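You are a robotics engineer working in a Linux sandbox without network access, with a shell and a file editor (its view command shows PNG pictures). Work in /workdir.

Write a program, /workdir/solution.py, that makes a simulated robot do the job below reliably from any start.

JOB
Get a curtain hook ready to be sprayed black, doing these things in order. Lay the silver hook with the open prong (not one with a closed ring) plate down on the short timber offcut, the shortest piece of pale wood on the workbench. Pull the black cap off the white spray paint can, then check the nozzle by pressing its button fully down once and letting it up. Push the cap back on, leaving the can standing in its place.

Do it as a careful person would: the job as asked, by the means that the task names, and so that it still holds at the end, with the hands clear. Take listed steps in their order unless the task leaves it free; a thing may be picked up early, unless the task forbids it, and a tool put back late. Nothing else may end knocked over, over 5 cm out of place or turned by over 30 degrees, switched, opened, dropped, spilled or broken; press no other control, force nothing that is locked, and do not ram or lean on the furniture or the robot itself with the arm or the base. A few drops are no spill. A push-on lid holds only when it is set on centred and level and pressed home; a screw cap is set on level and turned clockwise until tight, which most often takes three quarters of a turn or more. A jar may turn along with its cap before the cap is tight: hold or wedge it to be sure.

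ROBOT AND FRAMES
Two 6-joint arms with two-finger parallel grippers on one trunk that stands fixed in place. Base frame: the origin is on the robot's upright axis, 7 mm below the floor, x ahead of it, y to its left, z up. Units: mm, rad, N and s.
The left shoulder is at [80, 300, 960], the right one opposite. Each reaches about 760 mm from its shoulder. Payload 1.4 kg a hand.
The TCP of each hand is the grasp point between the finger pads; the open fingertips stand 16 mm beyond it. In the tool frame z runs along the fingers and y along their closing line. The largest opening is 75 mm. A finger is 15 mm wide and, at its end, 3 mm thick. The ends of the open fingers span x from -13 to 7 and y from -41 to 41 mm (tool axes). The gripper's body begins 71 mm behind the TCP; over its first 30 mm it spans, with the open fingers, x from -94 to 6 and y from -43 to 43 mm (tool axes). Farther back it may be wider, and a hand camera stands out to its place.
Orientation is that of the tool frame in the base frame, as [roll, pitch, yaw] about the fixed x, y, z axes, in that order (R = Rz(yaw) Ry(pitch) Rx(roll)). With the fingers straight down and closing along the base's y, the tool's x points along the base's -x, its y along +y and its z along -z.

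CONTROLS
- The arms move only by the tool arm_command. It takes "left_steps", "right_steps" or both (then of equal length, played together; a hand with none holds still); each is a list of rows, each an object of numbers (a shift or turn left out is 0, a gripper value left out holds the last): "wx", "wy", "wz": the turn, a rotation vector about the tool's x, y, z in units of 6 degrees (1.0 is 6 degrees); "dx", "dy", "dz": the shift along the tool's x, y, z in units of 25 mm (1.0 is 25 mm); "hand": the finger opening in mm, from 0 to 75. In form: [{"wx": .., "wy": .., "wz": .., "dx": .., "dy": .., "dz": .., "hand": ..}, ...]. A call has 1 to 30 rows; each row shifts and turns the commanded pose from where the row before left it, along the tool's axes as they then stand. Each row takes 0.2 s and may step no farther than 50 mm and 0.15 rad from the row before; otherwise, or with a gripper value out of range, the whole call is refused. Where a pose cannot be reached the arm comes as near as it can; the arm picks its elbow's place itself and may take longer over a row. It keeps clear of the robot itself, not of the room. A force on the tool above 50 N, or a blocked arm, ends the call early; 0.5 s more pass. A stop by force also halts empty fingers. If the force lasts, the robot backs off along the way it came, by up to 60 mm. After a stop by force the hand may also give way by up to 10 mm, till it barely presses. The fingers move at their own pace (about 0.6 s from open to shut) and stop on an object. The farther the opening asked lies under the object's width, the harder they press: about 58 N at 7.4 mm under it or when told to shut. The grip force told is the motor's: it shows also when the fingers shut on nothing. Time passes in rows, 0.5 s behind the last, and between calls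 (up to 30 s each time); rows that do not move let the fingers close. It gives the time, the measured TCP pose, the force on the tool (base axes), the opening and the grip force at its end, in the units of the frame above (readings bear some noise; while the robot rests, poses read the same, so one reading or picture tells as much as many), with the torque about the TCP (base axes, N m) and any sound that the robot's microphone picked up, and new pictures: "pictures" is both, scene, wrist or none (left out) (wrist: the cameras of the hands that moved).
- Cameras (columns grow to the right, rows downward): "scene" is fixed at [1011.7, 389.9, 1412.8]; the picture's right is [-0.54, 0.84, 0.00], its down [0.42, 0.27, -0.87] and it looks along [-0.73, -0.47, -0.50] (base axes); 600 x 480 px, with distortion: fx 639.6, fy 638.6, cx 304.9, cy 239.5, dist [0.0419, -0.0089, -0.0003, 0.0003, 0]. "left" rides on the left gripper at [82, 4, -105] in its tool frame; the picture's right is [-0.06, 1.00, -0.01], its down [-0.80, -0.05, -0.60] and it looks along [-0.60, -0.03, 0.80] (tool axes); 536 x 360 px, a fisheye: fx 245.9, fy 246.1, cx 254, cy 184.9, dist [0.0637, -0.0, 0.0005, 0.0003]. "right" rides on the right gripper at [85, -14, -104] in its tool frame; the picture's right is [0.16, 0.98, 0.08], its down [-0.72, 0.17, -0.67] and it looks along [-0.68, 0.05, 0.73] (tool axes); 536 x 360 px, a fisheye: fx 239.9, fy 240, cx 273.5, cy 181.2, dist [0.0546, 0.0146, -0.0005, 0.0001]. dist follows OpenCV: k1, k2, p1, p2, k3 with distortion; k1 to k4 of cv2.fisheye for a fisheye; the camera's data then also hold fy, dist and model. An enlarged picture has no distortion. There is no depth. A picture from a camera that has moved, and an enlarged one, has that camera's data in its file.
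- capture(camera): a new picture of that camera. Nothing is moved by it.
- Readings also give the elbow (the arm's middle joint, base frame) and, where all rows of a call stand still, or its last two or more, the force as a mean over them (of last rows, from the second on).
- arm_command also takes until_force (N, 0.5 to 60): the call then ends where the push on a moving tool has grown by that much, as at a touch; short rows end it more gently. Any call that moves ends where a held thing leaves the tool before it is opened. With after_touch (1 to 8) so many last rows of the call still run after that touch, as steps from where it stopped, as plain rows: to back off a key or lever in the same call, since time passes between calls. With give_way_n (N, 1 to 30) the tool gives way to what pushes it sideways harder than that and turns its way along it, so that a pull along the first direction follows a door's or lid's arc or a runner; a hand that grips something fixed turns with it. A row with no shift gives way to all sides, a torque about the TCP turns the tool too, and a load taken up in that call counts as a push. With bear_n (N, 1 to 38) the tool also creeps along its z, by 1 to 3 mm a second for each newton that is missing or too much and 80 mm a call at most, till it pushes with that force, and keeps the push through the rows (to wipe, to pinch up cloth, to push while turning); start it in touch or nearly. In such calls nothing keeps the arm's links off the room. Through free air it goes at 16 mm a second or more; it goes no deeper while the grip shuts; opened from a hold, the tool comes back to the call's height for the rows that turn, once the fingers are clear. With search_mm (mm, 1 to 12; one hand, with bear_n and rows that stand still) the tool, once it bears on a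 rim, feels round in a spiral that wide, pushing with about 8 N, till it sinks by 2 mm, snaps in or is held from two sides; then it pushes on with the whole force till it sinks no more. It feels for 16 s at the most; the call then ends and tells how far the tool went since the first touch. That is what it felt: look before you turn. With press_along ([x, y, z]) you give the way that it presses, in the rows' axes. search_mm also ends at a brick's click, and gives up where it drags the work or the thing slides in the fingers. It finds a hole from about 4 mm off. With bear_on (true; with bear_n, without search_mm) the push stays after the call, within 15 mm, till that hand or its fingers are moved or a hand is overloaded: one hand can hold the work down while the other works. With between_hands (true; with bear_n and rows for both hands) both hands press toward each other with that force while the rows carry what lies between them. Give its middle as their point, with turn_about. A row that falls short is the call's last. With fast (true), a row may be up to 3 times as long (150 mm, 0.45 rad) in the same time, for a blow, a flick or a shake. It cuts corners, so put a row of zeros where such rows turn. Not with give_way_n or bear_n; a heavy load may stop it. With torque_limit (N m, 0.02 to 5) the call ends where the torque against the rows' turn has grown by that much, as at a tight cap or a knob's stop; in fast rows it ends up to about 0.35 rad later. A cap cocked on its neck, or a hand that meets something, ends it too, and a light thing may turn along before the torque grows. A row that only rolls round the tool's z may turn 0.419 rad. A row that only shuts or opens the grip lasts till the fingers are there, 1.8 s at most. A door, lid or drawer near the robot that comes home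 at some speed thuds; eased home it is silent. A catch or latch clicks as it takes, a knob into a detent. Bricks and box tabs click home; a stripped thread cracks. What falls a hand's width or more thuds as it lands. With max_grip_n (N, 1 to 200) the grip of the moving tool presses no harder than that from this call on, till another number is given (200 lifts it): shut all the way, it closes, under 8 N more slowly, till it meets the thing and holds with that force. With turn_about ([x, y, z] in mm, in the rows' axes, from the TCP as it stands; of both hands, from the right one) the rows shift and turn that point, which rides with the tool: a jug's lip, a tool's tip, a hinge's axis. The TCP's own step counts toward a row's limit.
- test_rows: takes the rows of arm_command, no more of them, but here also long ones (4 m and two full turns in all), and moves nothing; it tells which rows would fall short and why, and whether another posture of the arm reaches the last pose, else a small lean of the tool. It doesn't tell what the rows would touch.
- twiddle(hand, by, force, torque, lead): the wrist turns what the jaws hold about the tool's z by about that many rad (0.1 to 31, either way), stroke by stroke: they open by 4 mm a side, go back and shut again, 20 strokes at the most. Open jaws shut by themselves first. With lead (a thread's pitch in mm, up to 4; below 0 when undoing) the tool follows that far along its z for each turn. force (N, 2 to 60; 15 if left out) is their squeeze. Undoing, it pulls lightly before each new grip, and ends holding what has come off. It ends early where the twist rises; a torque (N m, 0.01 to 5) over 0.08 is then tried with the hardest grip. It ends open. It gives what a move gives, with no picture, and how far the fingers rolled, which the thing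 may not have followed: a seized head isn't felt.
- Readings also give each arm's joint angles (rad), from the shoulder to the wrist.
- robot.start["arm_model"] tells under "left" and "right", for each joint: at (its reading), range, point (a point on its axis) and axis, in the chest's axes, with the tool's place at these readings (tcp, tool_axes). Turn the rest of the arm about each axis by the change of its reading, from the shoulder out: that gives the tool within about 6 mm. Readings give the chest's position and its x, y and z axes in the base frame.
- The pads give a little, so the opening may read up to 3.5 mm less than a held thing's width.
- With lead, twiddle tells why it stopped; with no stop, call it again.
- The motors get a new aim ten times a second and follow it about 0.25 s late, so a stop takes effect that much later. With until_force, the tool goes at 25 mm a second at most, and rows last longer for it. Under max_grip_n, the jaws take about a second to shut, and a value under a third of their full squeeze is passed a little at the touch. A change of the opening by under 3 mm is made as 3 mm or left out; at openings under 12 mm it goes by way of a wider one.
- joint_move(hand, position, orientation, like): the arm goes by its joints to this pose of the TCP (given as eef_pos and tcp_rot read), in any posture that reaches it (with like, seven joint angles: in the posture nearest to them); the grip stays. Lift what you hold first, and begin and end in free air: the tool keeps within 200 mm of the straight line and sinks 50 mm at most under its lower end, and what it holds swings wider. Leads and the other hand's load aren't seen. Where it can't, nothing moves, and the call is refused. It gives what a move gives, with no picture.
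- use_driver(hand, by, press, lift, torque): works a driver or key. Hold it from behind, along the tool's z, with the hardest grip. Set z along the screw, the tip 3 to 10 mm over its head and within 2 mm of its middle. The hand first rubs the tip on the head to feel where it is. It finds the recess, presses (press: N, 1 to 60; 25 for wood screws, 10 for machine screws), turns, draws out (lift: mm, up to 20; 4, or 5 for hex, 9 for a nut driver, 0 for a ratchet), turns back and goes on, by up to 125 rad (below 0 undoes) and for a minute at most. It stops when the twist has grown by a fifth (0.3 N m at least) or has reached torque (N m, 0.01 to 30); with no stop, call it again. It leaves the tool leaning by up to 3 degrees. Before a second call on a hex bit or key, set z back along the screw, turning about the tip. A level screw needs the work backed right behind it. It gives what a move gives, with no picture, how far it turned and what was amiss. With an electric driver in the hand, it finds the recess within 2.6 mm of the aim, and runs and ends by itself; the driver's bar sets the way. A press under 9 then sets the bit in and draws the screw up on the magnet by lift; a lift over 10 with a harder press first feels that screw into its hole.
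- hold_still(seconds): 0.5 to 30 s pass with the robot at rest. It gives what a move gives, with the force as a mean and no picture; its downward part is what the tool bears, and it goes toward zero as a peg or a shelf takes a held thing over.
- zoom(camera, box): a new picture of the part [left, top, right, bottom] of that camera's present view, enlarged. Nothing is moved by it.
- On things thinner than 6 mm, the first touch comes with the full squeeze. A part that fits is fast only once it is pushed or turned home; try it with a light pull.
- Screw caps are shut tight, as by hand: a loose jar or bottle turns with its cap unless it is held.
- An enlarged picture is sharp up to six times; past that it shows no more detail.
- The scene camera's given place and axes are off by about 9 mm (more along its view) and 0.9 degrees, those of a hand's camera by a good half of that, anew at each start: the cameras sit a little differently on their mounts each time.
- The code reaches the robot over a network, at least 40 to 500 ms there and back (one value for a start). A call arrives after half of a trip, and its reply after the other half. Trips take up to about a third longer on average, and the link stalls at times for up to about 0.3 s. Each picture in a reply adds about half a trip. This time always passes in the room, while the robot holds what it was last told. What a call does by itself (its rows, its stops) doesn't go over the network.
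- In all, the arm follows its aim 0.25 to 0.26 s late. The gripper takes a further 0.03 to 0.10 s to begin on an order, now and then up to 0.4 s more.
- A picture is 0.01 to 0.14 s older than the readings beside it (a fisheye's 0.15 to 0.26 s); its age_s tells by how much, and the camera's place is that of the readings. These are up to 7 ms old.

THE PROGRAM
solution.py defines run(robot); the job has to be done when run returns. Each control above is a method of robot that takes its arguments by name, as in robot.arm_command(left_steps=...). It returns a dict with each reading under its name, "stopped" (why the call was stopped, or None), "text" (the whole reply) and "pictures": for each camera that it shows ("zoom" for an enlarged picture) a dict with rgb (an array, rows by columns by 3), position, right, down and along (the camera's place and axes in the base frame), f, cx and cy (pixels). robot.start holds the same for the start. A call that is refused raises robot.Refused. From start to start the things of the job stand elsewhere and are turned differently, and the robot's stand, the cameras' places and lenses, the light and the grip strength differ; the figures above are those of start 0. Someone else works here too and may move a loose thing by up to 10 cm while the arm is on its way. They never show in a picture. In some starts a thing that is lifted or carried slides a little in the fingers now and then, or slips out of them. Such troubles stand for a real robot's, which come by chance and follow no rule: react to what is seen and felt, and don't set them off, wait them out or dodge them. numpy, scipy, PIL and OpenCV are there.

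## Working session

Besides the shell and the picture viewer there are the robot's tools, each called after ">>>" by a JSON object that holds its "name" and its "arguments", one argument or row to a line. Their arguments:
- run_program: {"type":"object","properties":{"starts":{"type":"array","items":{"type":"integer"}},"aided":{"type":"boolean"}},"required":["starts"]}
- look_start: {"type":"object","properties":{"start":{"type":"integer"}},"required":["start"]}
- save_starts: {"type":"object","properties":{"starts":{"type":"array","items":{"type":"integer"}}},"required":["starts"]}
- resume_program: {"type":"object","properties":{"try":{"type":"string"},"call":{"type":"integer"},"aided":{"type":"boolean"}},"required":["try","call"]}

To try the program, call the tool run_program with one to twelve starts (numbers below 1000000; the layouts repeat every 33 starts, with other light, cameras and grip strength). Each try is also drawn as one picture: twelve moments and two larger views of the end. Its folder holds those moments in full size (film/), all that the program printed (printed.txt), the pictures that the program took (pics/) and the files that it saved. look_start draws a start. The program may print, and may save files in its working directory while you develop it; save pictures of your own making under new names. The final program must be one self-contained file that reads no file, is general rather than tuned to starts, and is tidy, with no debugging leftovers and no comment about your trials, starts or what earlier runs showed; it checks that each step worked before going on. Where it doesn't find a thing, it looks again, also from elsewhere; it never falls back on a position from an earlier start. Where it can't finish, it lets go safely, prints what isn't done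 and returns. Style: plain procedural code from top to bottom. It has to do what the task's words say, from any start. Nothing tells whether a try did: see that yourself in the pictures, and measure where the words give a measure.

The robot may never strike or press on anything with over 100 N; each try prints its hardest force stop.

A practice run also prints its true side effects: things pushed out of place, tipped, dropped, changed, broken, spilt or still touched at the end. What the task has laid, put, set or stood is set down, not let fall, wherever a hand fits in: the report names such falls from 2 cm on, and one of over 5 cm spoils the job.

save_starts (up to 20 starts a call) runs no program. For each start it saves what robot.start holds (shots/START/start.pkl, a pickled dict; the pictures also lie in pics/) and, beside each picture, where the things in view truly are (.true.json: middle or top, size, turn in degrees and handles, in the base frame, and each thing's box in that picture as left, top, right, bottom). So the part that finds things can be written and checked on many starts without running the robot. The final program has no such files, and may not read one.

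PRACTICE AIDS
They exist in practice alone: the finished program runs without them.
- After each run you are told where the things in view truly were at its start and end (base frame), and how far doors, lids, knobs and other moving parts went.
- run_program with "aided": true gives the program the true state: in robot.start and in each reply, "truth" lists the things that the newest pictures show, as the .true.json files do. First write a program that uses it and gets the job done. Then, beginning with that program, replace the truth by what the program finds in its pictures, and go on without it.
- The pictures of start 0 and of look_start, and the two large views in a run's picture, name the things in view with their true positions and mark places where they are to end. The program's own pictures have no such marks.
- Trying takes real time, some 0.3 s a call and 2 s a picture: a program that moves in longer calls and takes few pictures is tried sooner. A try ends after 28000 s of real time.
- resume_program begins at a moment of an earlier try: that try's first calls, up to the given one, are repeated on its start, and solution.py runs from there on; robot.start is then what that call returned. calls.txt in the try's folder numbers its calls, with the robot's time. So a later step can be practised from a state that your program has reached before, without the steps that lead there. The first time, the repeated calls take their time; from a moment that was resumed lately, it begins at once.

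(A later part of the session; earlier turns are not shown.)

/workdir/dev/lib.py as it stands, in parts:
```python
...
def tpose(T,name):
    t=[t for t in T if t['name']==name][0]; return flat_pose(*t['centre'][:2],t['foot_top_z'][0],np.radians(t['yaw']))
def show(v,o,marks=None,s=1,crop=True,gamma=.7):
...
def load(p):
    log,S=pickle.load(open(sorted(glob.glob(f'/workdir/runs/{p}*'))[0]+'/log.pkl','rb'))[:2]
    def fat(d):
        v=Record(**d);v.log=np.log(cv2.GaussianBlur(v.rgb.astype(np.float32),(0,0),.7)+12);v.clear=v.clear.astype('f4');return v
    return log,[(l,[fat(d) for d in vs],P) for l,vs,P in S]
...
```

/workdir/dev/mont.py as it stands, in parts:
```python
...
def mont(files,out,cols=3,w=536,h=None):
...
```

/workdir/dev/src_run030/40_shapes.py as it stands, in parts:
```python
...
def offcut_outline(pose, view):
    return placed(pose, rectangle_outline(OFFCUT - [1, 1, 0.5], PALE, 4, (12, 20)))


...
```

>>> {"name": "run_program", "arguments": {
  "starts": [66,73,75,100,82,60,61,64,88,89],
  "aided": true
}}

```text
start 66: the program ran to its end; ended at 448 s after 225 calls; force stops 0; side effects: none; picture: runs/031_start66/film.png
truly, at the start (base frame, mm): open hook middle [466.0, 198.0, 830.0], turned -19.0 degrees; timber offcut middle [560.0, -21.0, 826.0], turned -163.0 degrees; spray paint can middle [550.0, -151.0, 896.0], turned 59.0 degrees; glue bottle middle [575.0, 297.0, 894.0], turned 168.0 degrees; spray can cap middle [550.0, -151.0, 990.0], turned 59.0 degrees; pilot bit middle [710.0, -304.0, 864.0], turned -58.0 degrees; bit block middle [710.0, -304.0, 824.0], turned -58.0 degrees; long driver bit middle [731.0, -338.0, 854.0], turned -58.0 degrees; ring hook middle [733.0, 194.0, 817.0], turned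 -22.0 degrees; hook ring middle [742.0, 214.0, 812.0], turned to -7.0 degrees (shut -7.0, open 187.0); ring hook middle [724.0, 90.0, 817.0], turned -80.0 degrees; hook ring middle [746.0, 93.0, 812.0], turned to -7.0 degrees (shut -7.0, open 187.0); two-by-four middle [726.0, 562.0, 826.0], turned -87.0 degrees; drill battery middle [785.0, -90.0, 836.0], turned -82.0 degrees
truly, at the end (base frame, mm): open hook middle [562.0, -24.0, 868.0], turned -3.0 degrees; timber offcut middle [560.0, -21.0, 826.0], turned -163.0 degrees; spray paint can middle [551.0, -152.0, 896.0], turned 58.0 degrees; spray can cap middle [551.0, -152.0, 990.0], turned 33.0 degrees; glue bottle middle [575.0, 297.0, 894.0], turned 168.0 degrees
truly, parts that move: hook ring turns from -7 (shut) to 187 (open) degrees: -7 at the start, -7 to -7 on the way, -7 at the end; hook ring turns from -7 (shut) to 187 (open) degrees: -7 at the start, -7 to -7 on the way, -7 at the end; hook ring turns from -7 (shut) to 187 (open) degrees: -7 at the start, -7 to -7 on the way, -7 at the end; hook ring turns from -7 (shut) to 187 (open) degrees: -7 at the start, -7 to -7 on the way, -7 at the end; hook ring turns from -7 (shut) to 187 (open) degrees: -7 at the start, -7 to -7 on the way, -7 at the end; blue drill lamp switch slides from 0 (shut) to 13 (open) mm: 0 at the start, 0 to 0 on the way, 0 at the end; blue drill clutch collar turns from 0 (shut) to 300 (open) degrees: 120 at the start, 120 to 120 on the way, 120 at the end; blue drill chuck turns from 0 (shut) to 360 (open) degrees: -0 at the start, -0 to -0 on the way, -0 at the end
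popped at 10.5 pop most 18
pressed 3.3 at 28 of 32
snapped at 27 of 32
The hook lies on the offcut; the can is tested and capped again.
cpu 48 calls 226

start 73: the program ran to its end; ended at 627 s after 290 calls; force stops 0; side effects: none; picture: runs/031_start73/film.png
truly, at the start (base frame, mm): open hook middle [489.0, 254.0, 829.0], turned 126.0 degrees; timber offcut middle [529.0, 53.0, 825.0], turned -156.0 degrees; spray paint can middle [650.0, -119.0, 896.0], turned -83.0 degrees; glue bottle middle [610.0, 386.0, 894.0], turned 167.0 degrees; long driver bit middle [706.0, -246.0, 854.0], turned -115.0 degrees; ring hook middle [704.0, 260.0, 817.0], turned -22.0 degrees; hook ring middle [712.0, 281.0, 812.0], turned to -7.0 degrees (shut -7.0, open 187.0); spray can cap middle [650.0, -119.0, 989.0], turned -83.0 degrees; pilot bit middle [723.0, -210.0, 864.0], turned -115.0 degrees; bit block middle [723.0, -210.0, 823.0], turned -115.0 degrees; ring hook middle [723.0, 152.0, 817.0], turned -136.0 degrees; hook ring middle [739.0, 136.0, 812.0], turned to -7.0 degrees (shut -7.0, open 187.0); wood screw middle [705.0, 55.0, 809.0], turned 10.0 degrees; drill battery middle [809.0, -274.0, 836.0], turned -37.0 degrees; wood screw middle [774.0, 93.0, 809.0], turned 136.0 degrees; two-by-four middle [697.0, 626.0, 825.0], turned -84.0 degrees
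truly, at the end (base frame, mm): open hook middle [529.0, 51.0, 867.0], turned -156.0 degrees; timber offcut middle [529.0, 53.0, 825.0], turned -156.0 degrees; spray paint can middle [648.0, -120.0, 896.0], turned -82.0 degrees; spray can cap middle [648.0, -120.0, 989.0], turned -76.0 degrees; glue bottle middle [610.0, 386.0, 894.0], turned 167.0 degrees; long driver bit middle [706.0, -246.0, 854.0], turned -115.0 degrees; ring hook middle [704.0, 260.0, 817.0], turned -22.0 degrees; pilot bit middle [723.0, -210.0, 864.0], turned -115.0 degrees
truly, parts that move: hook ring turns from -7 (shut) to 187 (open) degrees: -7 at the start, -7 to -7 on the way, -7 at the end; hook ring turns from -7 (shut) to 187 (open) degrees: -7 at the start, -7 to -7 on the way, -7 at the end; hook ring turns from -7 (shut) to 187 (open) degrees: -7 at the start, -7 to -7 on the way, -7 at the end; blue drill speed switch slides from 0 (shut) to 13 (open) mm: 0 at the start, 0 to 0 on the way, 0 at the end; hook ring turns from -7 (shut) to 187 (open) degrees: -7 at the start, -7 to -7 on the way, -7 at the end; hook ring turns from -7 (shut) to 187 (open) degrees: -7 at the start, -7 to -7 on the way, -7 at the end; blue drill direction switch slides from -5 (shut) to 5 (open) mm: 5 at the start, 5 to 5 on the way, 5 at the end; blue drill lamp switch slides from 0 (shut) to 13 (open) mm: 0 at the start, 0 to 0 on the way, 0 at the end
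weighed 5.75 [-86.7 -78.3  -0. ]
popped at 9.0 pop most 19
pressed 3.9 at 32 of 34
snapped at 27 of 32
weighed 5.75 [82.9 79.  -0. ]
The hook lies on the offcut; the can is tested and capped again.
cpu 55 calls 291

start 75: the program ran to its end; ended at 627 s after 304 calls; force stops 0; side effects: none; picture: runs/031_start75/film.png
truly, at the start (base frame, mm): open hook middle [435.0, 320.0, 825.0], turned 56.0 degrees; timber offcut middle [469.0, 102.0, 821.0], turned 32.0 degrees; spray paint can middle [560.0, -69.0, 892.0], turned -60.0 degrees; glue bottle middle [640.0, -277.0, 890.0], turned 167.0 degrees; ring hook middle [635.0, 278.0, 812.0], turned -82.0 degrees; hook ring middle [657.0, 281.0, 808.0], turned to -7.0 degrees (shut -7.0, open 187.0); ring hook middle [637.0, 185.0, 812.0], turned -84.0 degrees; hook ring middle [659.0, 188.0, 808.0], turned to -7.0 degrees (shut -7.0, open 187.0); spray can cap middle [560.0, -69.0, 985.0], turned -60.0 degrees; wood screw middle [595.0, 81.0, 805.0], turned 49.0 degrees; pilot bit middle [714.0, -167.0, 860.0], turned -134.0 degrees; ring hook middle [739.0, 306.0, 812.0], turned -34.0 degrees; bit block middle [714.0, -167.0, 819.0], turned -134.0 degrees; hook ring middle [752.0, 325.0, 808.0], turned to -7.0 degrees (shut -7.0, open 187.0); ring hook middle [763.0, 198.0, 812.0], turned -117.0 degrees; drill battery middle [789.0, -326.0, 832.0], turned -69.0 degrees
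truly, at the end (base frame, mm): open hook middle [466.0, 100.0, 863.0], turned 32.0 degrees; timber offcut middle [469.0, 102.0, 821.0], turned 32.0 degrees; spray paint can middle [556.0, -68.0, 892.0], turned -61.0 degrees; spray can cap middle [556.0, -68.0, 985.0], turned -13.0 degrees; glue bottle middle [640.0, -277.0, 890.0], turned 167.0 degrees; wood screw middle [595.0, 81.0, 805.0], turned 49.0 degrees; ring hook middle [637.0, 185.0, 812.0], turned -84.0 degrees; ring hook middle [635.0, 278.0, 812.0], turned -82.0 degrees; hook ring middle [659.0, 188.0, 808.0], turned to -7.0 degrees (shut -7.0, open 187.0); hook ring middle [657.0, 281.0, 808.0], turned to -7.0 degrees (shut -7.0, open 187.0); blue drill speed switch middle [714.0, 2.0, 1078.0], slid to 0.0 (shut 0.0, open 13.0); blue cordless drill middle [707.0, 1.0, 969.0], turned -80.0 degrees; long driver bit middle [686.0, -196.0, 850.0], turned -134.0 degrees; blue drill direction switch middle [722.0, -1.0, 1000.0], slid to 5.0 (shut -5.0, open 5.0); wood screw middle [695.0, 136.0, 805.0], turned 160.0 degrees; blue drill trigger middle [743.0, 8.0, 977.0], slid to -0.0 (shut 0.0, open 9.0)
truly, parts that move: hook ring turns from -7 (shut) to 187 (open) degrees: -7 at the start, -7 to -7 on the way, -7 at the end; hook ring turns from -7 (shut) to 187 (open) degrees: -7 at the start, -7 to -7 on the way, -7 at the end; hook ring turns from -7 (shut) to 187 (open) degrees: -7 at the start, -7 to -7 on the way, -7 at the end; blue drill speed switch slides from 0 (shut) to 13 (open) mm: 0 at the start, 0 to 0 on the way, 0 at the end; hook ring turns from -7 (shut) to 187 (open) degrees: -7 at the start, -7 to -7 on the way, -7 at the end; blue drill direction switch slides from -5 (shut) to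 5 (open) mm: 5 at the start, 5 to 5 on the way, 5 at the end; blue drill trigger slides from 0 (shut) to 9 (open) mm: -0 at the start, -0 to -0 on the way, -0 at the end; hook ring turns from -7 (shut) to 187 (open) degrees: -7 at the start, -7 to -7 on the way, -7 at the end
weighed 10.25 [   1.  -133.9   -0. ]
popped at 7.5 pop most 19
pressed 3.5 at 28 of 34
snapped at 15 of 32
weighed 9.5 [ -2.6 136.1  -0. ]
The hook lies on the offcut; the can is tested and capped again.
cpu 57 calls 305

start 100: the program ran to its end; ended at 826 s after 384 calls; force stops 0; side effects: none; picture: runs/031_start100/film.png
truly, at the start (base frame, mm): open hook middle [625.0, 193.0, 817.0], turned -83.0 degrees; timber offcut middle [500.0, 132.0, 812.0], turned -50.0 degrees; spray paint can middle [593.0, -194.0, 883.0], turned -44.0 degrees; glue bottle middle [566.0, -390.0, 881.0], turned 175.0 degrees; spray can cap middle [593.0, -194.0, 976.0], turned -44.0 degrees; ring hook middle [699.0, 247.0, 804.0], turned -72.0 degrees; hook ring middle [721.0, 254.0, 799.0], turned to -7.0 degrees (shut -7.0, open 187.0); ring hook middle [702.0, 142.0, 804.0], turned -136.0 degrees; wood screw middle [652.0, 55.0, 797.0], turned -18.0 degrees; hook ring middle [718.0, 126.0, 799.0], turned to -7.0 degrees (shut -7.0, open 187.0); drill battery middle [785.0, -355.0, 823.0], turned -116.0 degrees; pilot bit middle [795.0, -183.0, 851.0], turned -57.0 degrees; two-by-four middle [663.0, 616.0, 812.0], turned -82.0 degrees; ring hook middle [806.0, 272.0, 804.0], turned -37.0 degrees; bit block middle [795.0, -183.0, 810.0], turned -57.0 degrees; wood screw middle [735.0, 54.0, 797.0], turned 155.0 degrees
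truly, at the end (base frame, mm): open hook middle [500.0, 131.0, 855.0], turned -49.0 degrees; timber offcut middle [500.0, 132.0, 812.0], turned -50.0 degrees; spray paint can middle [590.0, -189.0, 883.0], turned -40.0 degrees; spray can cap middle [590.0, -189.0, 976.0], turned -101.0 degrees; glue bottle middle [566.0, -390.0, 881.0], turned 175.0 degrees
truly, parts that move: hook ring turns from -7 (shut) to 187 (open) degrees: -7 at the start, -7 to -7 on the way, -7 at the end; hook ring turns from -7 (shut) to 187 (open) degrees: -7 at the start, -7 to -7 on the way, -7 at the end; hook ring turns from -7 (shut) to 187 (open) degrees: -7 at the start, -7 to -7 on the way, -7 at the end; blue drill speed switch slides from 0 (shut) to 13 (open) mm: 0 at the start, 0 to 0 on the way, 0 at the end; blue drill direction switch slides from -5 (shut) to 5 (open) mm: 5 at the start, 5 to 5 on the way, 5 at the end; hook ring turns from -7 (shut) to 187 (open) degrees: -7 at the start, -7 to -7 on the way, -7 at the end; hook ring turns from -7 (shut) to 187 (open) degrees: -7 at the start, -7 to -7 on the way, -7 at the end; blue drill lamp switch slides from 0 (shut) to 13 (open) mm: 0 at the start, 0 to 0 on the way, 0 at the end
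 not where it should be.
wider hook
wider hook
STOP hest position: [0.1, -0.1, 960.0] | chest axes: [[1.0, 0.0, 0.0], [0.0, 1.0, 0.0], [0.0, 0.0, 1.0]] | stopped in row 8 (left hand): the held thing left the tool; the commanded pose is now the measured one
Trouble: an arm stopped: stopped in row 8 (left hand): the held thing left the tool; the commanded pose is now the measured one.
weighed 5.75 [-59.3 -78.8  -0. ]
popped at 3.0 pop most 17
pressed 4.0 at 24 of 37
snapped at 27 of 37
weighed 6.5 [56.6 83.1 -0. ]
The hook lies on the offcut; the can is tested and capped again.
cpu 82 calls 385

start 82: the program ran to its end; ended at 520 s after 212 calls; force stops 0; side effects: none; picture: runs/031_start82/film.png
truly, at the start (base frame, mm): open hook middle [514.0, 138.0, 814.0], turned -119.0 degrees; timber offcut middle [461.0, -32.0, 810.0], turned -172.0 degrees; spray paint can middle [426.0, -225.0, 880.0], turned -123.0 degrees; spray can cap middle [426.0, -225.0, 974.0], turned -123.0 degrees; glue bottle middle [532.0, -448.0, 878.0], turned 170.0 degrees; pilot bit middle [664.0, -268.0, 848.0], turned -75.0 degrees; bit block middle [664.0, -268.0, 808.0], turned -75.0 degrees; long driver bit middle [674.0, -307.0, 838.0], turned -75.0 degrees; drill battery middle [686.0, -126.0, 821.0], turned -87.0 degrees; drill battery middle [730.0, -437.0, 821.0], turned -70.0 degrees; blue cordless drill middle [696.0, -126.0, 958.0], turned -87.0 degrees; wood screw middle [595.0, -31.0, 794.0], turned 6.0 degrees; blue drill lamp switch middle [727.0, -118.0, 872.0], slid to 0.0 (shut 0.0, open 13.0); blue drill direction switch middle [711.0, -130.0, 988.0], slid to 5.0 (shut -5.0, open 5.0); ring hook middle [657.0, 155.0, 801.0], turned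 -41.0 degrees; hook ring middle [671.0, 171.0, 797.0], turned to -7.0 degrees (shut -7.0, open 187.0)
truly, at the end (base frame, mm): open hook middle [514.0, 138.0, 814.0], turned -119.0 degrees; timber offcut middle [461.0, -32.0, 810.0], turned -172.0 degrees; spray paint can middle [426.0, -225.0, 880.0], turned -123.0 degrees; spray can cap middle [426.0, -225.0, 974.0], turned -123.0 degrees; glue bottle middle [532.0, -448.0, 878.0], turned 170.0 degrees; pilot bit middle [664.0, -268.0, 848.0], turned -75.0 degrees; long driver bit middle [674.0, -307.0, 838.0], turned -75.0 degrees; bit block middle [664.0, -268.0, 808.0], turned -75.0 degrees; blue drill speed switch middle [704.0, -126.0, 1067.0], slid to 0.0 (shut 0.0, open 13.0); blue cordless drill middle [696.0, -126.0, 958.0], turned -87.0 degrees; blue drill direction switch middle [711.0, -130.0, 988.0], slid to 5.0 (shut -5.0, open 5.0); drill battery middle [730.0, -437.0, 821.0], turned -70.0 degrees
truly, parts that move: blue drill lamp switch slides from 0 (shut) to 13 (open) mm: 0 at the start, 0 to 0 on the way, 0 at the end; blue drill direction switch slides from -5 (shut) to 5 (open) mm: 5 at the start, 5 to 5 on the way, 5 at the end; hook ring turns from -7 (shut) to 187 (open) degrees: -7 at the start, -7 to -7 on the way, -7 at the end; blue drill trigger slides from 0 (shut) to 9 (open) mm: -0 at the start, -0 to -0 on the way, -0 at the end; blue drill speed switch slides from 0 (shut) to 13 (open) mm: 0 at the start, 0 to 0 on the way, 0 at the end; blue drill clutch collar turns from 0 (shut) to 300 (open) degrees: 120 at the start, 120 to 120 on the way, 120 at the end; hook ring turns from -7 (shut) to 187 (open) degrees: -7 at the start, -7 to -7 on the way, -7 at the end; hook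 ring turns from -7 (shut) to 187 (open) degrees: -7 at the start, -7 to -7 on the way, -7 at the end
Trouble: the offcut is not to be seen.
Trouble: the offcut is not to be seen.
Trouble: the offcut is not to be seen.
Trouble: the offcut is not to be seen.
Trouble: the offcut is not to be seen.
Trouble: the offcut is not to be seen.
Trouble: the offcut is not to be seen.
Trouble: the offcut is not to be seen.
Not done: laying the hook, testing the nozzle, pushing the cap on
cpu 75 calls 213

start 60: the program ran to its end; ended at 450 s after 215 calls; force stops 0; side effects: none; picture: runs/031_start60/film.png
truly, at the start (base frame, mm): open hook middle [435.0, 189.0, 820.0], turned -167.0 degrees; timber offcut middle [525.0, 9.0, 816.0], turned -159.0 degrees; spray paint can middle [532.0, -215.0, 886.0], turned -43.0 degrees; glue bottle middle [457.0, 374.0, 884.0], turned 158.0 degrees; spray can cap middle [532.0, -215.0, 980.0], turned -43.0 degrees; pilot bit middle [661.0, -295.0, 854.0], turned -93.0 degrees; long driver bit middle [659.0, -335.0, 844.0], turned -93.0 degrees; bit block middle [661.0, -295.0, 814.0], turned -93.0 degrees; drill battery middle [777.0, -381.0, 826.0], turned -84.0 degrees; ring hook middle [702.0, 211.0, 807.0], turned -91.0 degrees; drill battery middle [740.0, -77.0, 826.0], turned -85.0 degrees; blue cordless drill middle [751.0, -77.0, 963.0], turned -85.0 degrees; hook ring middle [725.0, 211.0, 802.0], turned to -7.0 degrees (shut -7.0, open 187.0); blue drill direction switch middle [766.0, -80.0, 994.0], slid to 5.0 (shut -5.0, open 5.0); wood screw middle [665.0, 50.0, 800.0], turned 58.0 degrees
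truly, at the end (base frame, mm): open hook middle [526.0, 6.0, 858.0], turned -159.0 degrees; timber offcut middle [525.0, 9.0, 816.0], turned -159.0 degrees; spray paint can middle [532.0, -214.0, 886.0], turned -43.0 degrees; spray can cap middle [532.0, -214.0, 980.0], turned -12.0 degrees; glue bottle middle [457.0, 374.0, 884.0], turned 158.0 degrees; pilot bit middle [661.0, -295.0, 854.0], turned -93.0 degrees; long driver bit middle [659.0, -335.0, 844.0], turned -93.0 degrees; bit block middle [661.0, -295.0, 814.0], turned -93.0 degrees; wood screw middle [665.0, 50.0, 800.0], turned 58.0 degrees; blue drill speed switch middle [759.0, -76.0, 1072.0], slid to 0.0 (shut 0.0, open 13.0)
truly, parts that move: hook ring turns from -7 (shut) to 187 (open) degrees: -7 at the start, -7 to -7 on the way, -7 at the end; blue drill direction switch slides from -5 (shut) to 5 (open) mm: 5 at the start, 5 to 5 on the way, 5 at the end; blue drill speed switch slides from 0 (shut) to 13 (open) mm: 0 at the start, 0 to 0 on the way, 0 at the end; blue drill trigger slides from 0 (shut) to 9 (open) mm: -0 at the start, -0 to -0 on the way, -0 at the end; hook ring turns from -7 (shut) to 187 (open) degrees: -7 at the start, -7 to -7 on the way, -7 at the end; hook ring turns from -7 (shut) to 187 (open) degrees: -7 at the start, -7 to -7 on the way, -7 at the end; hook ring turns from -7 (shut) to 187 (open) degrees: -7 at the start, -7 to -7 on the way, -7 at the end; blue drill lamp switch slides from 0 (shut) to 13 (open) mm: 0 at the start, 0 to 0 on the way, 0 at the end
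popped at 15.0 pop most 17
pressed 3.8 at 24 of 37
snapped at 27 of 37
The hook lies on the offcut; the can is tested and capped again.
cpu 49 calls 216

start 61: the program ran to its end; ended at 474 s after 200 calls; force stops 0; side effects: none; picture: runs/031_start61/film.png
truly, at the start (base frame, mm): open hook middle [412.0, 323.0, 820.0], turned 37.0 degrees; timber offcut middle [504.0, 56.0, 816.0], turned 176.0 degrees; spray paint can middle [486.0, -69.0, 887.0], turned -83.0 degrees; glue bottle middle [548.0, 481.0, 885.0], turned 136.0 degrees; spray can cap middle [486.0, -69.0, 980.0], turned -83.0 degrees; ring hook middle [673.0, 273.0, 807.0], turned -99.0 degrees; hook ring middle [695.0, 270.0, 803.0], turned to -7.0 degrees (shut -7.0, open 187.0); wood screw middle [631.0, 111.0, 800.0], turned 9.0 degrees; ring hook middle [680.0, 166.0, 807.0], turned -52.0 degrees; hook ring middle [698.0, 180.0, 803.0], turned to -7.0 degrees (shut -7.0, open 187.0); drill battery middle [749.0, -346.0, 827.0], turned -51.0 degrees; long driver bit middle [744.0, -209.0, 845.0], turned -110.0 degrees; pilot bit middle [757.0, -171.0, 855.0], turned -110.0 degrees; bit block middle [757.0, -171.0, 814.0], turned -110.0 degrees; wood screw middle [710.0, 80.0, 800.0], turned 166.0 degrees; ring hook middle [796.0, 181.0, 807.0], turned -59.0 degrees
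truly, at the end (base frame, mm): open hook middle [504.0, 54.0, 858.0], turned -5.0 degrees; timber offcut middle [504.0, 56.0, 816.0], turned 176.0 degrees; spray paint can middle [489.0, -68.0, 887.0], turned -83.0 degrees; spray can cap middle [489.0, -68.0, 980.0], turned -46.0 degrees; wood screw middle [631.0, 111.0, 800.0], turned 9.0 degrees; glue bottle middle [548.0, 481.0, 885.0], turned 136.0 degrees; ring hook middle [680.0, 166.0, 807.0], turned -52.0 degrees; ring hook middle [673.0, 273.0, 807.0], turned -99.0 degrees; hook ring middle [698.0, 180.0, 803.0], turned to -7.0 degrees (shut -7.0, open 187.0); hook ring middle [695.0, 270.0, 803.0], turned to -7.0 degrees (shut -7.0, open 187.0); blue cordless drill middle [747.0, -4.0, 964.0], turned -80.0 degrees
truly, parts that move: hook ring turns from -7 (shut) to 187 (open) degrees: -7 at the start, -7 to -7 on the way, -7 at the end; hook ring turns from -7 (shut) to 187 (open) degrees: -7 at the start, -7 to -7 on the way, -7 at the end; blue drill speed switch slides from 0 (shut) to 13 (open) mm: 0 at the start, 0 to 0 on the way, 0 at the end; blue drill direction switch slides from -5 (shut) to 5 (open) mm: 5 at the start, 5 to 5 on the way, 5 at the end; hook ring turns from -7 (shut) to 187 (open) degrees: -7 at the start, -7 to -7 on the way, -7 at the end; blue drill trigger slides from 0 (shut) to 9 (open) mm: -0 at the start, -0 to -0 on the way, -0 at the end; hook ring turns from -7 (shut) to 187 (open) degrees: -7 at the start, -7 to -7 on the way, -7 at the end; hook ring turns from -7 (shut) to 187 (open) degrees: -7 at the start, -7 to -7 on the way, -7 at the end
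popped at 9.0 pop most 20
pressed 3.4 at 28 of 37
snapped at 21 of 37
The hook lies on the offcut; the can is tested and capped again.
cpu 46 calls 201

start 64: the program ran to its end; ended at 434 s after 209 calls; force stops 0; side effects: none; picture: runs/031_start64/film.png
truly, at the start (base frame, mm): open hook middle [577.0, 197.0, 833.0], turned 150.0 degrees; timber offcut middle [540.0, 37.0, 829.0], turned 123.0 degrees; spray paint can middle [531.0, -137.0, 899.0], turned 102.0 degrees; glue bottle middle [555.0, -324.0, 897.0], turned 49.0 degrees; spray can cap middle [531.0, -137.0, 993.0], turned 102.0 degrees; pilot bit middle [684.0, -259.0, 867.0], turned -77.0 degrees; bit block middle [684.0, -259.0, 827.0], turned -77.0 degrees; long driver bit middle [694.0, -298.0, 857.0], turned -77.0 degrees; ring hook middle [734.0, 166.0, 820.0], turned -99.0 degrees; wood screw middle [657.0, -41.0, 813.0], turned -33.0 degrees; hook ring middle [756.0, 163.0, 815.0], turned to -7.0 degrees (shut -7.0, open 187.0); drill battery middle [760.0, -122.0, 839.0], turned -89.0 degrees; ring hook middle [747.0, 72.0, 820.0], turned -71.0 degrees; blue cordless drill middle [771.0, -122.0, 976.0], turned -89.0 degrees; drill battery middle [798.0, -452.0, 839.0], turned -131.0 degrees; wood screw middle [729.0, -32.0, 813.0], turned 168.0 degrees
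truly, at the end (base frame, mm): open hook middle [539.0, 37.0, 871.0], turned 123.0 degrees; timber offcut middle [540.0, 37.0, 829.0], turned 123.0 degrees; spray paint can middle [531.0, -139.0, 899.0], turned 102.0 degrees; spray can cap middle [531.0, -139.0, 993.0], turned 132.0 degrees; glue bottle middle [555.0, -324.0, 897.0], turned 49.0 degrees; pilot bit middle [684.0, -259.0, 867.0], turned -77.0 degrees; bit block middle [684.0, -259.0, 827.0], turned -77.0 degrees; blue cordless drill middle [771.0, -122.0, 976.0], turned -89.0 degrees; wood screw middle [657.0, -41.0, 813.0], turned -33.0 degrees; blue drill speed switch middle [778.0, -122.0, 1085.0], slid to 0.0 (shut 0.0, open 13.0)
truly, parts that move: hook ring turns from -7 (shut) to 187 (open) degrees: -7 at the start, -7 to -7 on the way, -7 at the end; blue drill direction switch slides from -5 (shut) to 5 (open) mm: 5 at the start, 5 to 5 on the way, 5 at the end; blue drill lamp switch slides from 0 (shut) to 13 (open) mm: 0 at the start, 0 to 0 on the way, 0 at the end; blue drill speed switch slides from 0 (shut) to 13 (open) mm: 0 at the start, 0 to 0 on the way, 0 at the end; blue drill trigger slides from 0 (shut) to 9 (open) mm: -0 at the start, -0 to -0 on the way, -0 at the end; hook ring turns from -7 (shut) to 187 (open) degrees: -7 at the start, -7 to -7 on the way, -7 at the end; hook ring turns from -7 (shut) to 187 (open) degrees: -7 at the start, -7 to -7 on the way, -7 at the end; hook ring turns from -7 (shut) to 187 (open) degrees: -7 at the start, -7 to -7 on the way, -7 at the end
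popped at 10.5 pop most 18
pressed 3.3 at 28 of 34
snapped at 6 of 32
The hook lies on the offcut; the can is tested and capped again.
cpu 46 calls 210

start 88: the program ran to its end; ended at 404 s after 200 calls; force stops 0; side effects: none; picture: runs/031_start88/film.png
truly, at the start (base frame, mm): open hook middle [589.0, 161.0, 826.0], turned 179.0 degrees; timber offcut middle [513.0, 24.0, 822.0], turned 9.0 degrees; spray paint can middle [460.0, -170.0, 892.0], turned -88.0 degrees; spray can cap middle [460.0, -170.0, 986.0], turned -88.0 degrees; glue bottle middle [633.0, -203.0, 890.0], turned 165.0 degrees; bit block middle [711.0, -300.0, 820.0], turned -133.0 degrees; drill battery middle [718.0, -436.0, 833.0], turned -100.0 degrees; ring hook middle [726.0, 186.0, 813.0], turned -47.0 degrees; hook ring middle [742.0, 201.0, 809.0], turned to -7.0 degrees (shut -7.0, open 187.0); wood screw middle [675.0, -31.0, 806.0], turned 68.0 degrees; ring hook middle [736.0, 92.0, 813.0], turned -160.0 degrees; drill battery middle [764.0, -100.0, 833.0], turned -85.0 degrees; hook ring middle [743.0, 71.0, 809.0], turned to -7.0 degrees (shut -7.0, open 187.0); two-by-four middle [741.0, 555.0, 822.0], turned -90.0 degrees; blue cordless drill middle [775.0, -99.0, 970.0], turned -85.0 degrees
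truly, at the end (base frame, mm): open hook middle [510.0, 24.0, 864.0], turned -171.0 degrees; timber offcut middle [513.0, 24.0, 822.0], turned 9.0 degrees; spray paint can middle [461.0, -171.0, 892.0], turned -88.0 degrees; spray can cap middle [461.0, -171.0, 986.0], turned -109.0 degrees; glue bottle middle [633.0, -203.0, 890.0], turned 165.0 degrees; long driver bit middle [684.0, -329.0, 850.0], turned -133.0 degrees
truly, parts that move: hook ring turns from -7 (shut) to 187 (open) degrees: -7 at the start, -7 to -7 on the way, -7 at the end; hook ring turns from -7 (shut) to 187 (open) degrees: -7 at the start, -7 to -7 on the way, -7 at the end; hook ring turns from -7 (shut) to 187 (open) degrees: -7 at the start, -7 to -7 on the way, -7 at the end; blue drill direction switch slides from -5 (shut) to 5 (open) mm: 5 at the start, 5 to 5 on the way, 5 at the end; blue drill speed switch slides from 0 (shut) to 13 (open) mm: 0 at the start, 0 to 0 on the way, 0 at the end; hook ring turns from -7 (shut) to 187 (open) degrees: -7 at the start, -7 to -7 on the way, -7 at the end; hook ring turns from -7 (shut) to 187 (open) degrees: -7 at the start, -7 to -7 on the way, -7 at the end; blue drill lamp switch slides from 0 (shut) to 13 (open) mm: 0 at the start, 0 to 0 on the way, 0 at the end
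popped at 16.5 pop most 20
pressed 3.5 at 28 of 42
snapped at 21 of 38
The hook lies on the offcut; the can is tested and capped again.
cpu 47 calls 201

start 89: the program ran to its end; ended at 476 s after 213 calls; force stops 0; side effects: none; picture: runs/031_start89/film.png
truly, at the start (base frame, mm): open hook middle [596.0, 135.0, 828.0], turned 162.0 degrees; timber offcut middle [571.0, -17.0, 823.0], turned 11.0 degrees; spray paint can middle [444.0, -123.0, 894.0], turned 32.0 degrees; glue bottle middle [546.0, -389.0, 892.0], turned 147.0 degrees; spray can cap middle [444.0, -123.0, 987.0], turned 32.0 degrees; long driver bit middle [727.0, -317.0, 852.0], turned -134.0 degrees; ring hook middle [716.0, 177.0, 815.0], turned -86.0 degrees; pilot bit middle [755.0, -288.0, 862.0], turned -134.0 degrees; bit block middle [755.0, -288.0, 821.0], turned -134.0 degrees; hook ring middle [738.0, 178.0, 810.0], turned to -7.0 degrees (shut -7.0, open 187.0); ring hook middle [727.0, 87.0, 815.0], turned -145.0 degrees; two-by-four middle [723.0, 543.0, 823.0], turned -88.0 degrees; drill battery middle [762.0, -110.0, 834.0], turned -83.0 degrees; hook ring middle [740.0, 69.0, 810.0], turned to -7.0 degrees (shut -7.0, open 187.0); wood screw middle [704.0, -17.0, 808.0], turned 25.0 degrees; blue cordless drill middle [773.0, -109.0, 971.0], turned -83.0 degrees
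truly, at the end (base frame, mm): open hook middle [572.0, -18.0, 866.0], turned 171.0 degrees; timber offcut middle [571.0, -17.0, 823.0], turned 11.0 degrees; spray paint can middle [446.0, -123.0, 894.0], turned 32.0 degrees; spray can cap middle [446.0, -123.0, 987.0], turned 24.0 degrees; glue bottle middle [546.0, -389.0, 892.0], turned 147.0 degrees
truly, parts that move: hook ring turns from -7 (shut) to 187 (open) degrees: -7 at the start, -7 to -7 on the way, -7 at the end; hook ring turns from -7 (shut) to 187 (open) degrees: -7 at the start, -7 to -7 on the way, -7 at the end; hook ring turns from -7 (shut) to 187 (open) degrees: -7 at the start, -7 to -7 on the way, -7 at the end; blue drill direction switch slides from -5 (shut) to 5 (open) mm: 5 at the start, 5 to 5 on the way, 5 at the end; blue drill speed switch slides from 0 (shut) to 13 (open) mm: 0 at the start, 0 to 0 on the way, 0 at the end; hook ring turns from -7 (shut) to 187 (open) degrees: -7 at the start, -7 to -7 on the way, -7 at the end; hook ring turns from -7 (shut) to 187 (open) degrees: -7 at the start, -7 to -7 on the way, -7 at the end; blue drill lamp switch slides from 0 (shut) to 13 (open) mm: 0 at the start, 0 to 0 on the way, 0 at the end
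popped at 9.0 pop most 19
pressed 4.0 at 24 of 42
snapped at 24 of 38
The hook lies on the offcut; the can is tested and capped again.
cpu 48 calls 214
```

```bash
cd /workdir; grep -v "^#" runs/031_start82/trace.txt | head -30; cat src/20_fit.py src/30_calibrate.py; cd dev; python3 - <<'E'
from lib import *
log,S=load('031_start82');sv=[s for s in S if s[0]=='survey'][0]
T=log[0][2]['truth'];P=tpose(T,'timber offcut');print(P[:3,3],sv[2])
for v in sv[1][2::4]: print(v.arm.name,v.arm.mount[:3,3],np.degrees(v.arm.offset))
mont([show(v,offcut_outline(P,v),crop=False) for v in sv[1]][1:],3)
E
```

```text
   2169 732 139
   fit 0 survey bench 762.2
   rect [133.  79.]
   best_fit offcut_outline [34, 21]
   round [23. 19. 14.]
   best_fit capped_can_outline [24, 22, 22]
   best_fit body_outline [27, 25, 26]
Trouble: the offcut is not to be seen.
   travel clear 99 legs 1
   travel clear 88 legs 1
   fit 1 survey bench 762.2
   rect [138.  91.]
   best_fit offcut_outline [33, 19]
   round [24. 20. 13.]
   best_fit capped_can_outline [26, 34, 24]
   best_fit body_outline [27, 40, 33]
Trouble: the offcut is not to be seen.
   travel clear 99 legs 1
   travel clear 99 legs 1
   fit 2 survey bench 762.2
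   rect [141.  89.]
   best_fit offcut_outline [33, 19]
   round [22. 21. 19.]
   best_fit capped_can_outline [23, 30, 21]
   best_fit body_outline [25, 34, 25]
Trouble: the offcut is not to be seen.
   travel clear 99 legs 1
   travel clear 99 legs 1
   fit 3 survey bench 762.2
   rect [119.  84.]


# ---------------------------------------------------------------- fitting outlines to pictures
# An outline is an array with one row for each point: place, tangent, the direction
# toward the thing's inside, and how the inside looks (DARK, PALE, DIM for mostly
# dark, or PLAIN for anyhow; HIDDEN if unseen).

DARK, PALE, DIM, PLAIN, HIDDEN = 1, -1, 2, 0, 9


def outline_rows(points, tangents, inward, shade):
    parts = np.broadcast_arrays(points, tangents, inward)
    return np.c_[np.hstack(parts), np.broadcast_to(shade, len(points))].astype(float)


def line_outline(a, b, inward, shade, count):
    a, b = np.array(a, float), np.array(b, float)
    return outline_rows(a + np.outer((np.arange(count) + 0.5) / count, b - a), unit(b - a), inward, shade)


def placed(pose, outline):
    turn = pose[:3, :3].T
    return np.c_[apply(pose, outline[:, :3]), outline[:, 3:6] @ turn, outline[:, 6:9] @ turn, outline[:, 9]]


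def contrast(change, shade):
    """Strength of a colour change from inside to outside, given how the inside looks."""
    light = change.mean(-1)
    hue = np.linalg.norm(change - light[..., None], axis=-1)
    return np.where(abs(shade) == DARK, np.maximum(light * shade, 0), np.hypot(light, 1.5 * hue))


def edge_profiles(view, outline_of, values, spread, reach):
    """Edge strength across each seen outline point, and how the values move the points."""
    outline = outline_of(values, view)
    pixels = project(view, outline[:, :3])
    seen = (outline[:, 9] != HIDDEN) & (sample(view.clear, pixels) > 0.99)
    outline, pixels = outline[seen], pixels[seen]
    if not seen.any():
        return np.zeros((0, 2 * reach + 1)), np.zeros((0, len(values))), seen
    along = unit(project(view, outline[:, :3] + 0.1 * outline[:, 3:6]) - pixels)
    across = along[:, ::-1] * [1, -1]
    across[((project(view, outline[:, :3] + 0.1 * outline[:, 6:9]) - pixels) * across).sum(1) > 0] *= -1
    scan = pixels[:, None] + np.arange(-reach - 1, reach + 2)[:, None] * across[:, None]
    colour = sum(sample(view.log, scan + k * along[:, None]) for k in (-1.5, 0, 1.5)) / 3
    clear = sample(view.clear, scan) > 0.99
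    strength = contrast(colour[:, 2:] - colour[:, :-2], outline[:, 9:]) * (clear[:, 2:] & clear[:, :-2])
    slopes = [((project(view, outline_of(values + step, view)[seen, :3]) - pixels) * across).sum(1) * 100
              for step in np.diag(spread) / 100]
    return strength, np.transpose(slopes), seen


def search_profiles(strength, slopes):
    """The change (in spreads) that lays most of the outline on edges, by a narrowing random search."""
    random, reach = np.random.default_rng(0), strength.shape[1] // 2
    votes, rows = strength / (strength + 0.12), np.arange(len(strength))
    votes -= np.median(votes, axis=1, keepdims=True)
    normal = slopes.T @ slopes / len(slopes)
    width = max(np.sqrt(np.trace(normal)) / 4, 1.0)
    trials = random.normal(size=(3000, slopes.shape[1])) * random.uniform(0.3, 1.4, (3000, 1))
    while True:
        smooth = ndimage.gaussian_filter1d(ndimage.maximum_filter1d(votes, 2 * int(width / 2) + 1), width / 2)
        columns = np.clip(np.round(trials @ slopes.T).astype(int) + reach, 0, 2 * reach)
        best = trials[np.argsort(0.003 * (trials ** 2).sum(1) - smooth[rows, columns].mean(1))[:60]]
        if width < 0.8:
            return best[0]
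        width *= 0.72
        scatter = np.linalg.inv(normal * len(normal) / width ** 2 + 6 * np.eye(len(normal)))
        trials = np.r_[best, np.repeat(best, 20, 0) + random.multivariate_normal(0 * best[0], scatter, 1200)]


def fit_outline(views, outline_of, spread):
    """Find the values (zero, give or take their spread) that lay the outline on the pictures' edges.

    Returns them with a mark for each point of each view: 1 on an edge, 0 off it, NaN unseen."""
    spread = np.array(spread, float)
    values = np.zeros(len(spread))

    def measure(reach):
        parts = zip(*[edge_profiles(view, outline_of, values, spread, reach) for view in views])
        return [np.concatenate(part) for part in parts]

    for share in (1.0, 0.25):
        _, slopes, seen = measure(1)
        if seen.sum() >= 12:
            strength, slopes, _ = measure(int(min(3 * share * np.linalg.norm(slopes, axis=1).max() + 4, 150)))
            values += search_profiles(strength, slopes * share) * spread * share
    for softness in (2.0, 1.2, 0.8, 0.7):
        strength, slopes, seen = measure(4)
        rows = np.arange(len(strength))
        peak = np.argmax(strength[:, 1:-1] * np.exp(-np.arange(-3, 4) ** 2 / 14.0), 1) + 1
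        before, at, after = (strength[rows, peak + k] for k in (-1, 0, 1))
        miss = peak - 4 + np.clip((after - before) / np.maximum(2 * (2 * at - before - after), 1e-6), -1, 1)
        weight = (at / (at + 0.08)) ** 2 / (1 + (miss / softness) ** 2) ** 2
        values += spread * np.linalg.solve(slopes.T @ (slopes * weight[:, None]) + np.eye(len(spread)),
                                           slopes.T @ (weight * miss) - values / spread)
    marks = np.full(len(seen), np.nan)
    marks[seen] = (abs(miss) < 1.2) & (at > 0.06)
    return values, marks.reshape(len(views), -1)


def share_found(marks):
    """The share of the seen outline that lies on edges; low if little of it is seen."""
    return np.nansum(marks) / max(np.isfinite(marks).sum(), 0.3 * marks.size)


# ---------------------------------------------------------------- calibration

def fingers_outline(gap):
    parts = []
    for side in (-1, 1):
        corners = (np.array(FINGER_OUTLINE) + [0, gap / 2, 0]) * [1, side, 1]
        inward = [[0, -side, 0]] * 2 + [[0, 0, -1]] + [[0, side, 0]] * 3
        parts += [line_outline(a, b, way, DARK, count)
                  for a, b, way, count in zip(corners, corners[1:], inward, (10, 16, 2, 6, 12, 8))]
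    return np.vstack(parts)


def calibrate_mount(arm, views):
    """Find how the camera sits on the hand from the outline of the fingers."""
    given, fingers = arm.mount, fingers_outline(views[0].gap)
    for view in views:
        view.clear[3:-3, 3:-3] = 1
    change, marks = fit_outline(views, lambda v, view: placed(view.pose @ np.linalg.inv(nudged(given, v)), fingers),
                                [4, 4, 5, 0.006, 0.006, 0.006])
    if share_found(marks) > 0.5:
        arm.mount = nudged(given, change)
    for view in views:
        view.pose, view.clear = forward(arm, view.joints + arm.offset)[0] @ arm.mount, clear_pixels(view)
    return share_found(marks) > 0.5


def local_contrast(image, valid, width):
    """The image less its local mean, scaled by its local spread."""
    def blur(values):
        return cv2.GaussianBlur(values * valid, (0, 0), width) / (cv2.GaussianBlur(valid, (0, 0), width) + 1e-6)
    detail = image - blur(image)
    return valid * detail / np.sqrt(blur(detail ** 2) + 0.02 ** 2)


def match_features(views, level):
    """Rows (view, other view, ray, other ray) of features that two views share.

    They are sought in the pictures as taken, and in the pictures laid flat at the given level."""
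    floor = grid(np.arange(280, 1000, 1.5), np.arange(-680, 800, 1.5), [level])[:, :, 0]
    sift, matches = cv2.SIFT_create(1500, contrastThreshold=0.02), []
    for laid_flat in (False, True):
        features = []
        for view in views:
            height, width = view.clear.shape
            pixels = project(view, floor) if laid_flat else grid(range(height), range(width))[..., ::-1]
            valid = (sample(view.clear, pixels) > 0.99).astype(np.float32)
            image = local_contrast(sample(view.log.mean(2), pixels), valid, 10)
            keys, codes = sift.detectAndCompute(np.clip(128 + 45 * image, 0, 255).astype(np.uint8),
                                                cv2.erode(valid.astype(np.uint8), np.ones((7, 7))))
            spots = sample(pixels.astype(np.float32), np.array([key.pt for key in keys]))
            features.append((pixel_rays(view, spots), codes))
        for i, (rays, codes) in enumerate(features):
            for j, (other_rays, other_codes) in enumerate(features[:i]):
                matches += [np.r_[i, j, rays[best.queryIdx], other_rays[best.trainIdx]]
                            for best, second in cv2.BFMatcher().knnMatch(codes, other_codes, 2)
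                            if best.distance < 0.72 * second.distance]
    return np.array(matches)


def cross_rays(poses, matches):
    """For each match: the angle by which its rays miss, their crossing, and how sure its height is (mm/rad)."""
    first, second = poses[matches[:, 0].astype(int)], poses[matches[:, 1].astype(int)]
    a = np.einsum("nij,nj->ni", first[:, :3, :3], matches[:, 2:5])
    b = np.einsum("nij,nj->ni", second[:, :3, :3], matches[:, 5:8])
    base, both = second[:, :3, 3] - first[:, :3, 3], np.cross(a, b)
    side_a, side_b = np.cross(base, a), np.cross(base, b)
    miss = (side_a * b).sum(1) / np.sqrt((side_a ** 2 + side_b ** 2).sum(1))
    sine = np.linalg.norm(both, axis=1) + 1e-9
    distance = (side_b * both).sum(1) / sine ** 2
    return miss, first[:, :3, 3] + a * distance[:, None], abs(distance) / sine


def calibrate_arms(arms, views, level):
    """Find the joints' offsets and the views' poses from shared features. Returns the bench's height."""
    matches, pixel = match_features(views, level), 1 / 245
    spread = np.r_[np.tile(JOINT_OFFSET_SPREAD, 2), np.full(6 * len(views), 0.0015), np.full(6, 0.002), 30]

    def poses_of(values):
        values = values * spread
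        offsets, mounts = values[:-7].reshape(-1, 6), values[-7:-1].reshape(2, 3)
        return np.array([forward(view.arm, view.joints + offsets[view.arm.index] + play)[0]
                         @ frame([0, 0, 0], rot(mounts[view.arm.index])) @ view.arm.mount
                         for view, play in zip(views, offsets[2:])])

    def errors(values, on_bench, softness):
        miss, points, doubt = cross_rays(poses_of(values), matches)
        off = np.r_[miss, ((points[:, 2] - level - values[-1] * spread[-1]) / doubt)[on_bench]] / pixel
        return np.r_[np.sign(off) * np.sqrt(np.log1p((off / softness) ** 2)), values]

    values, on_bench = np.zeros(len(spread)), np.zeros(len(matches), bool)
    for softness, slab in ((8, 0), (2, 0), (0.8, 0), (0.6, 12), (0.5, 6)):
        if slab:
            miss, points, doubt = cross_rays(poses_of(values), matches)
            good = (abs(miss) < 1.5 * pixel) & (doubt * pixel < 14) & (points[:, 0] < 1000) & (abs(points[:, 1]) < 600)
            levels = level + np.arange(-45, 45)
            crowd = np.exp(-((points[good, 2] - levels[:, None]) / 6) ** 2).sum(1)
            peaks = (crowd == ndimage.maximum_filter1d(crowd, 31)) & (crowd > 0.3 * crowd.max())
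            values[-1] = (levels[peaks][0] - level) / spread[-1]
            on_bench = good & (abs(points[:, 2] - levels[peaks][0]) < slab)
        values = least_squares(errors, values, args=(on_bench, softness), max_nfev=12).x
    for view, pose in zip(views, poses_of(values)):
        view.pose = pose
    for arm, offset, turn in zip(arms, (values * spread)[:12].reshape(2, 6), (values * spread)[-7:-1].reshape(2, 3)):
        arm.offset, arm.mount = offset, frame([0, 0, 0], rot(turn)) @ arm.mount
    print("  ", len(matches), good.sum(), on_bench.sum())  #DBG
    return level + values[-1] * spread[-1]
[461. -32. 791.] 762.2251893602015
left [  80.97    7.21 -105.51] [ 1.26 -0.03  0.1  -0.89 -0.62 -2.25]
right [ 76.05  -3.68 -96.4 ] [-1.32  2.19  0.46  4.6   0.3   0.49]Traceback (most recent call last):
    format = EXTENSION[ext]
             ~~~~~~~~~^^^^^
KeyError: ''

The above exception was the direct cause of the following exception:

Traceback (most recent call last):
  File "<stdin>", line 5, in <module>
  File "/workdir/dev/mont.py", line 12, in mont
    M.save(out)
    ~~~~~~^^^^^
ValueError: unknown file extension: 
```

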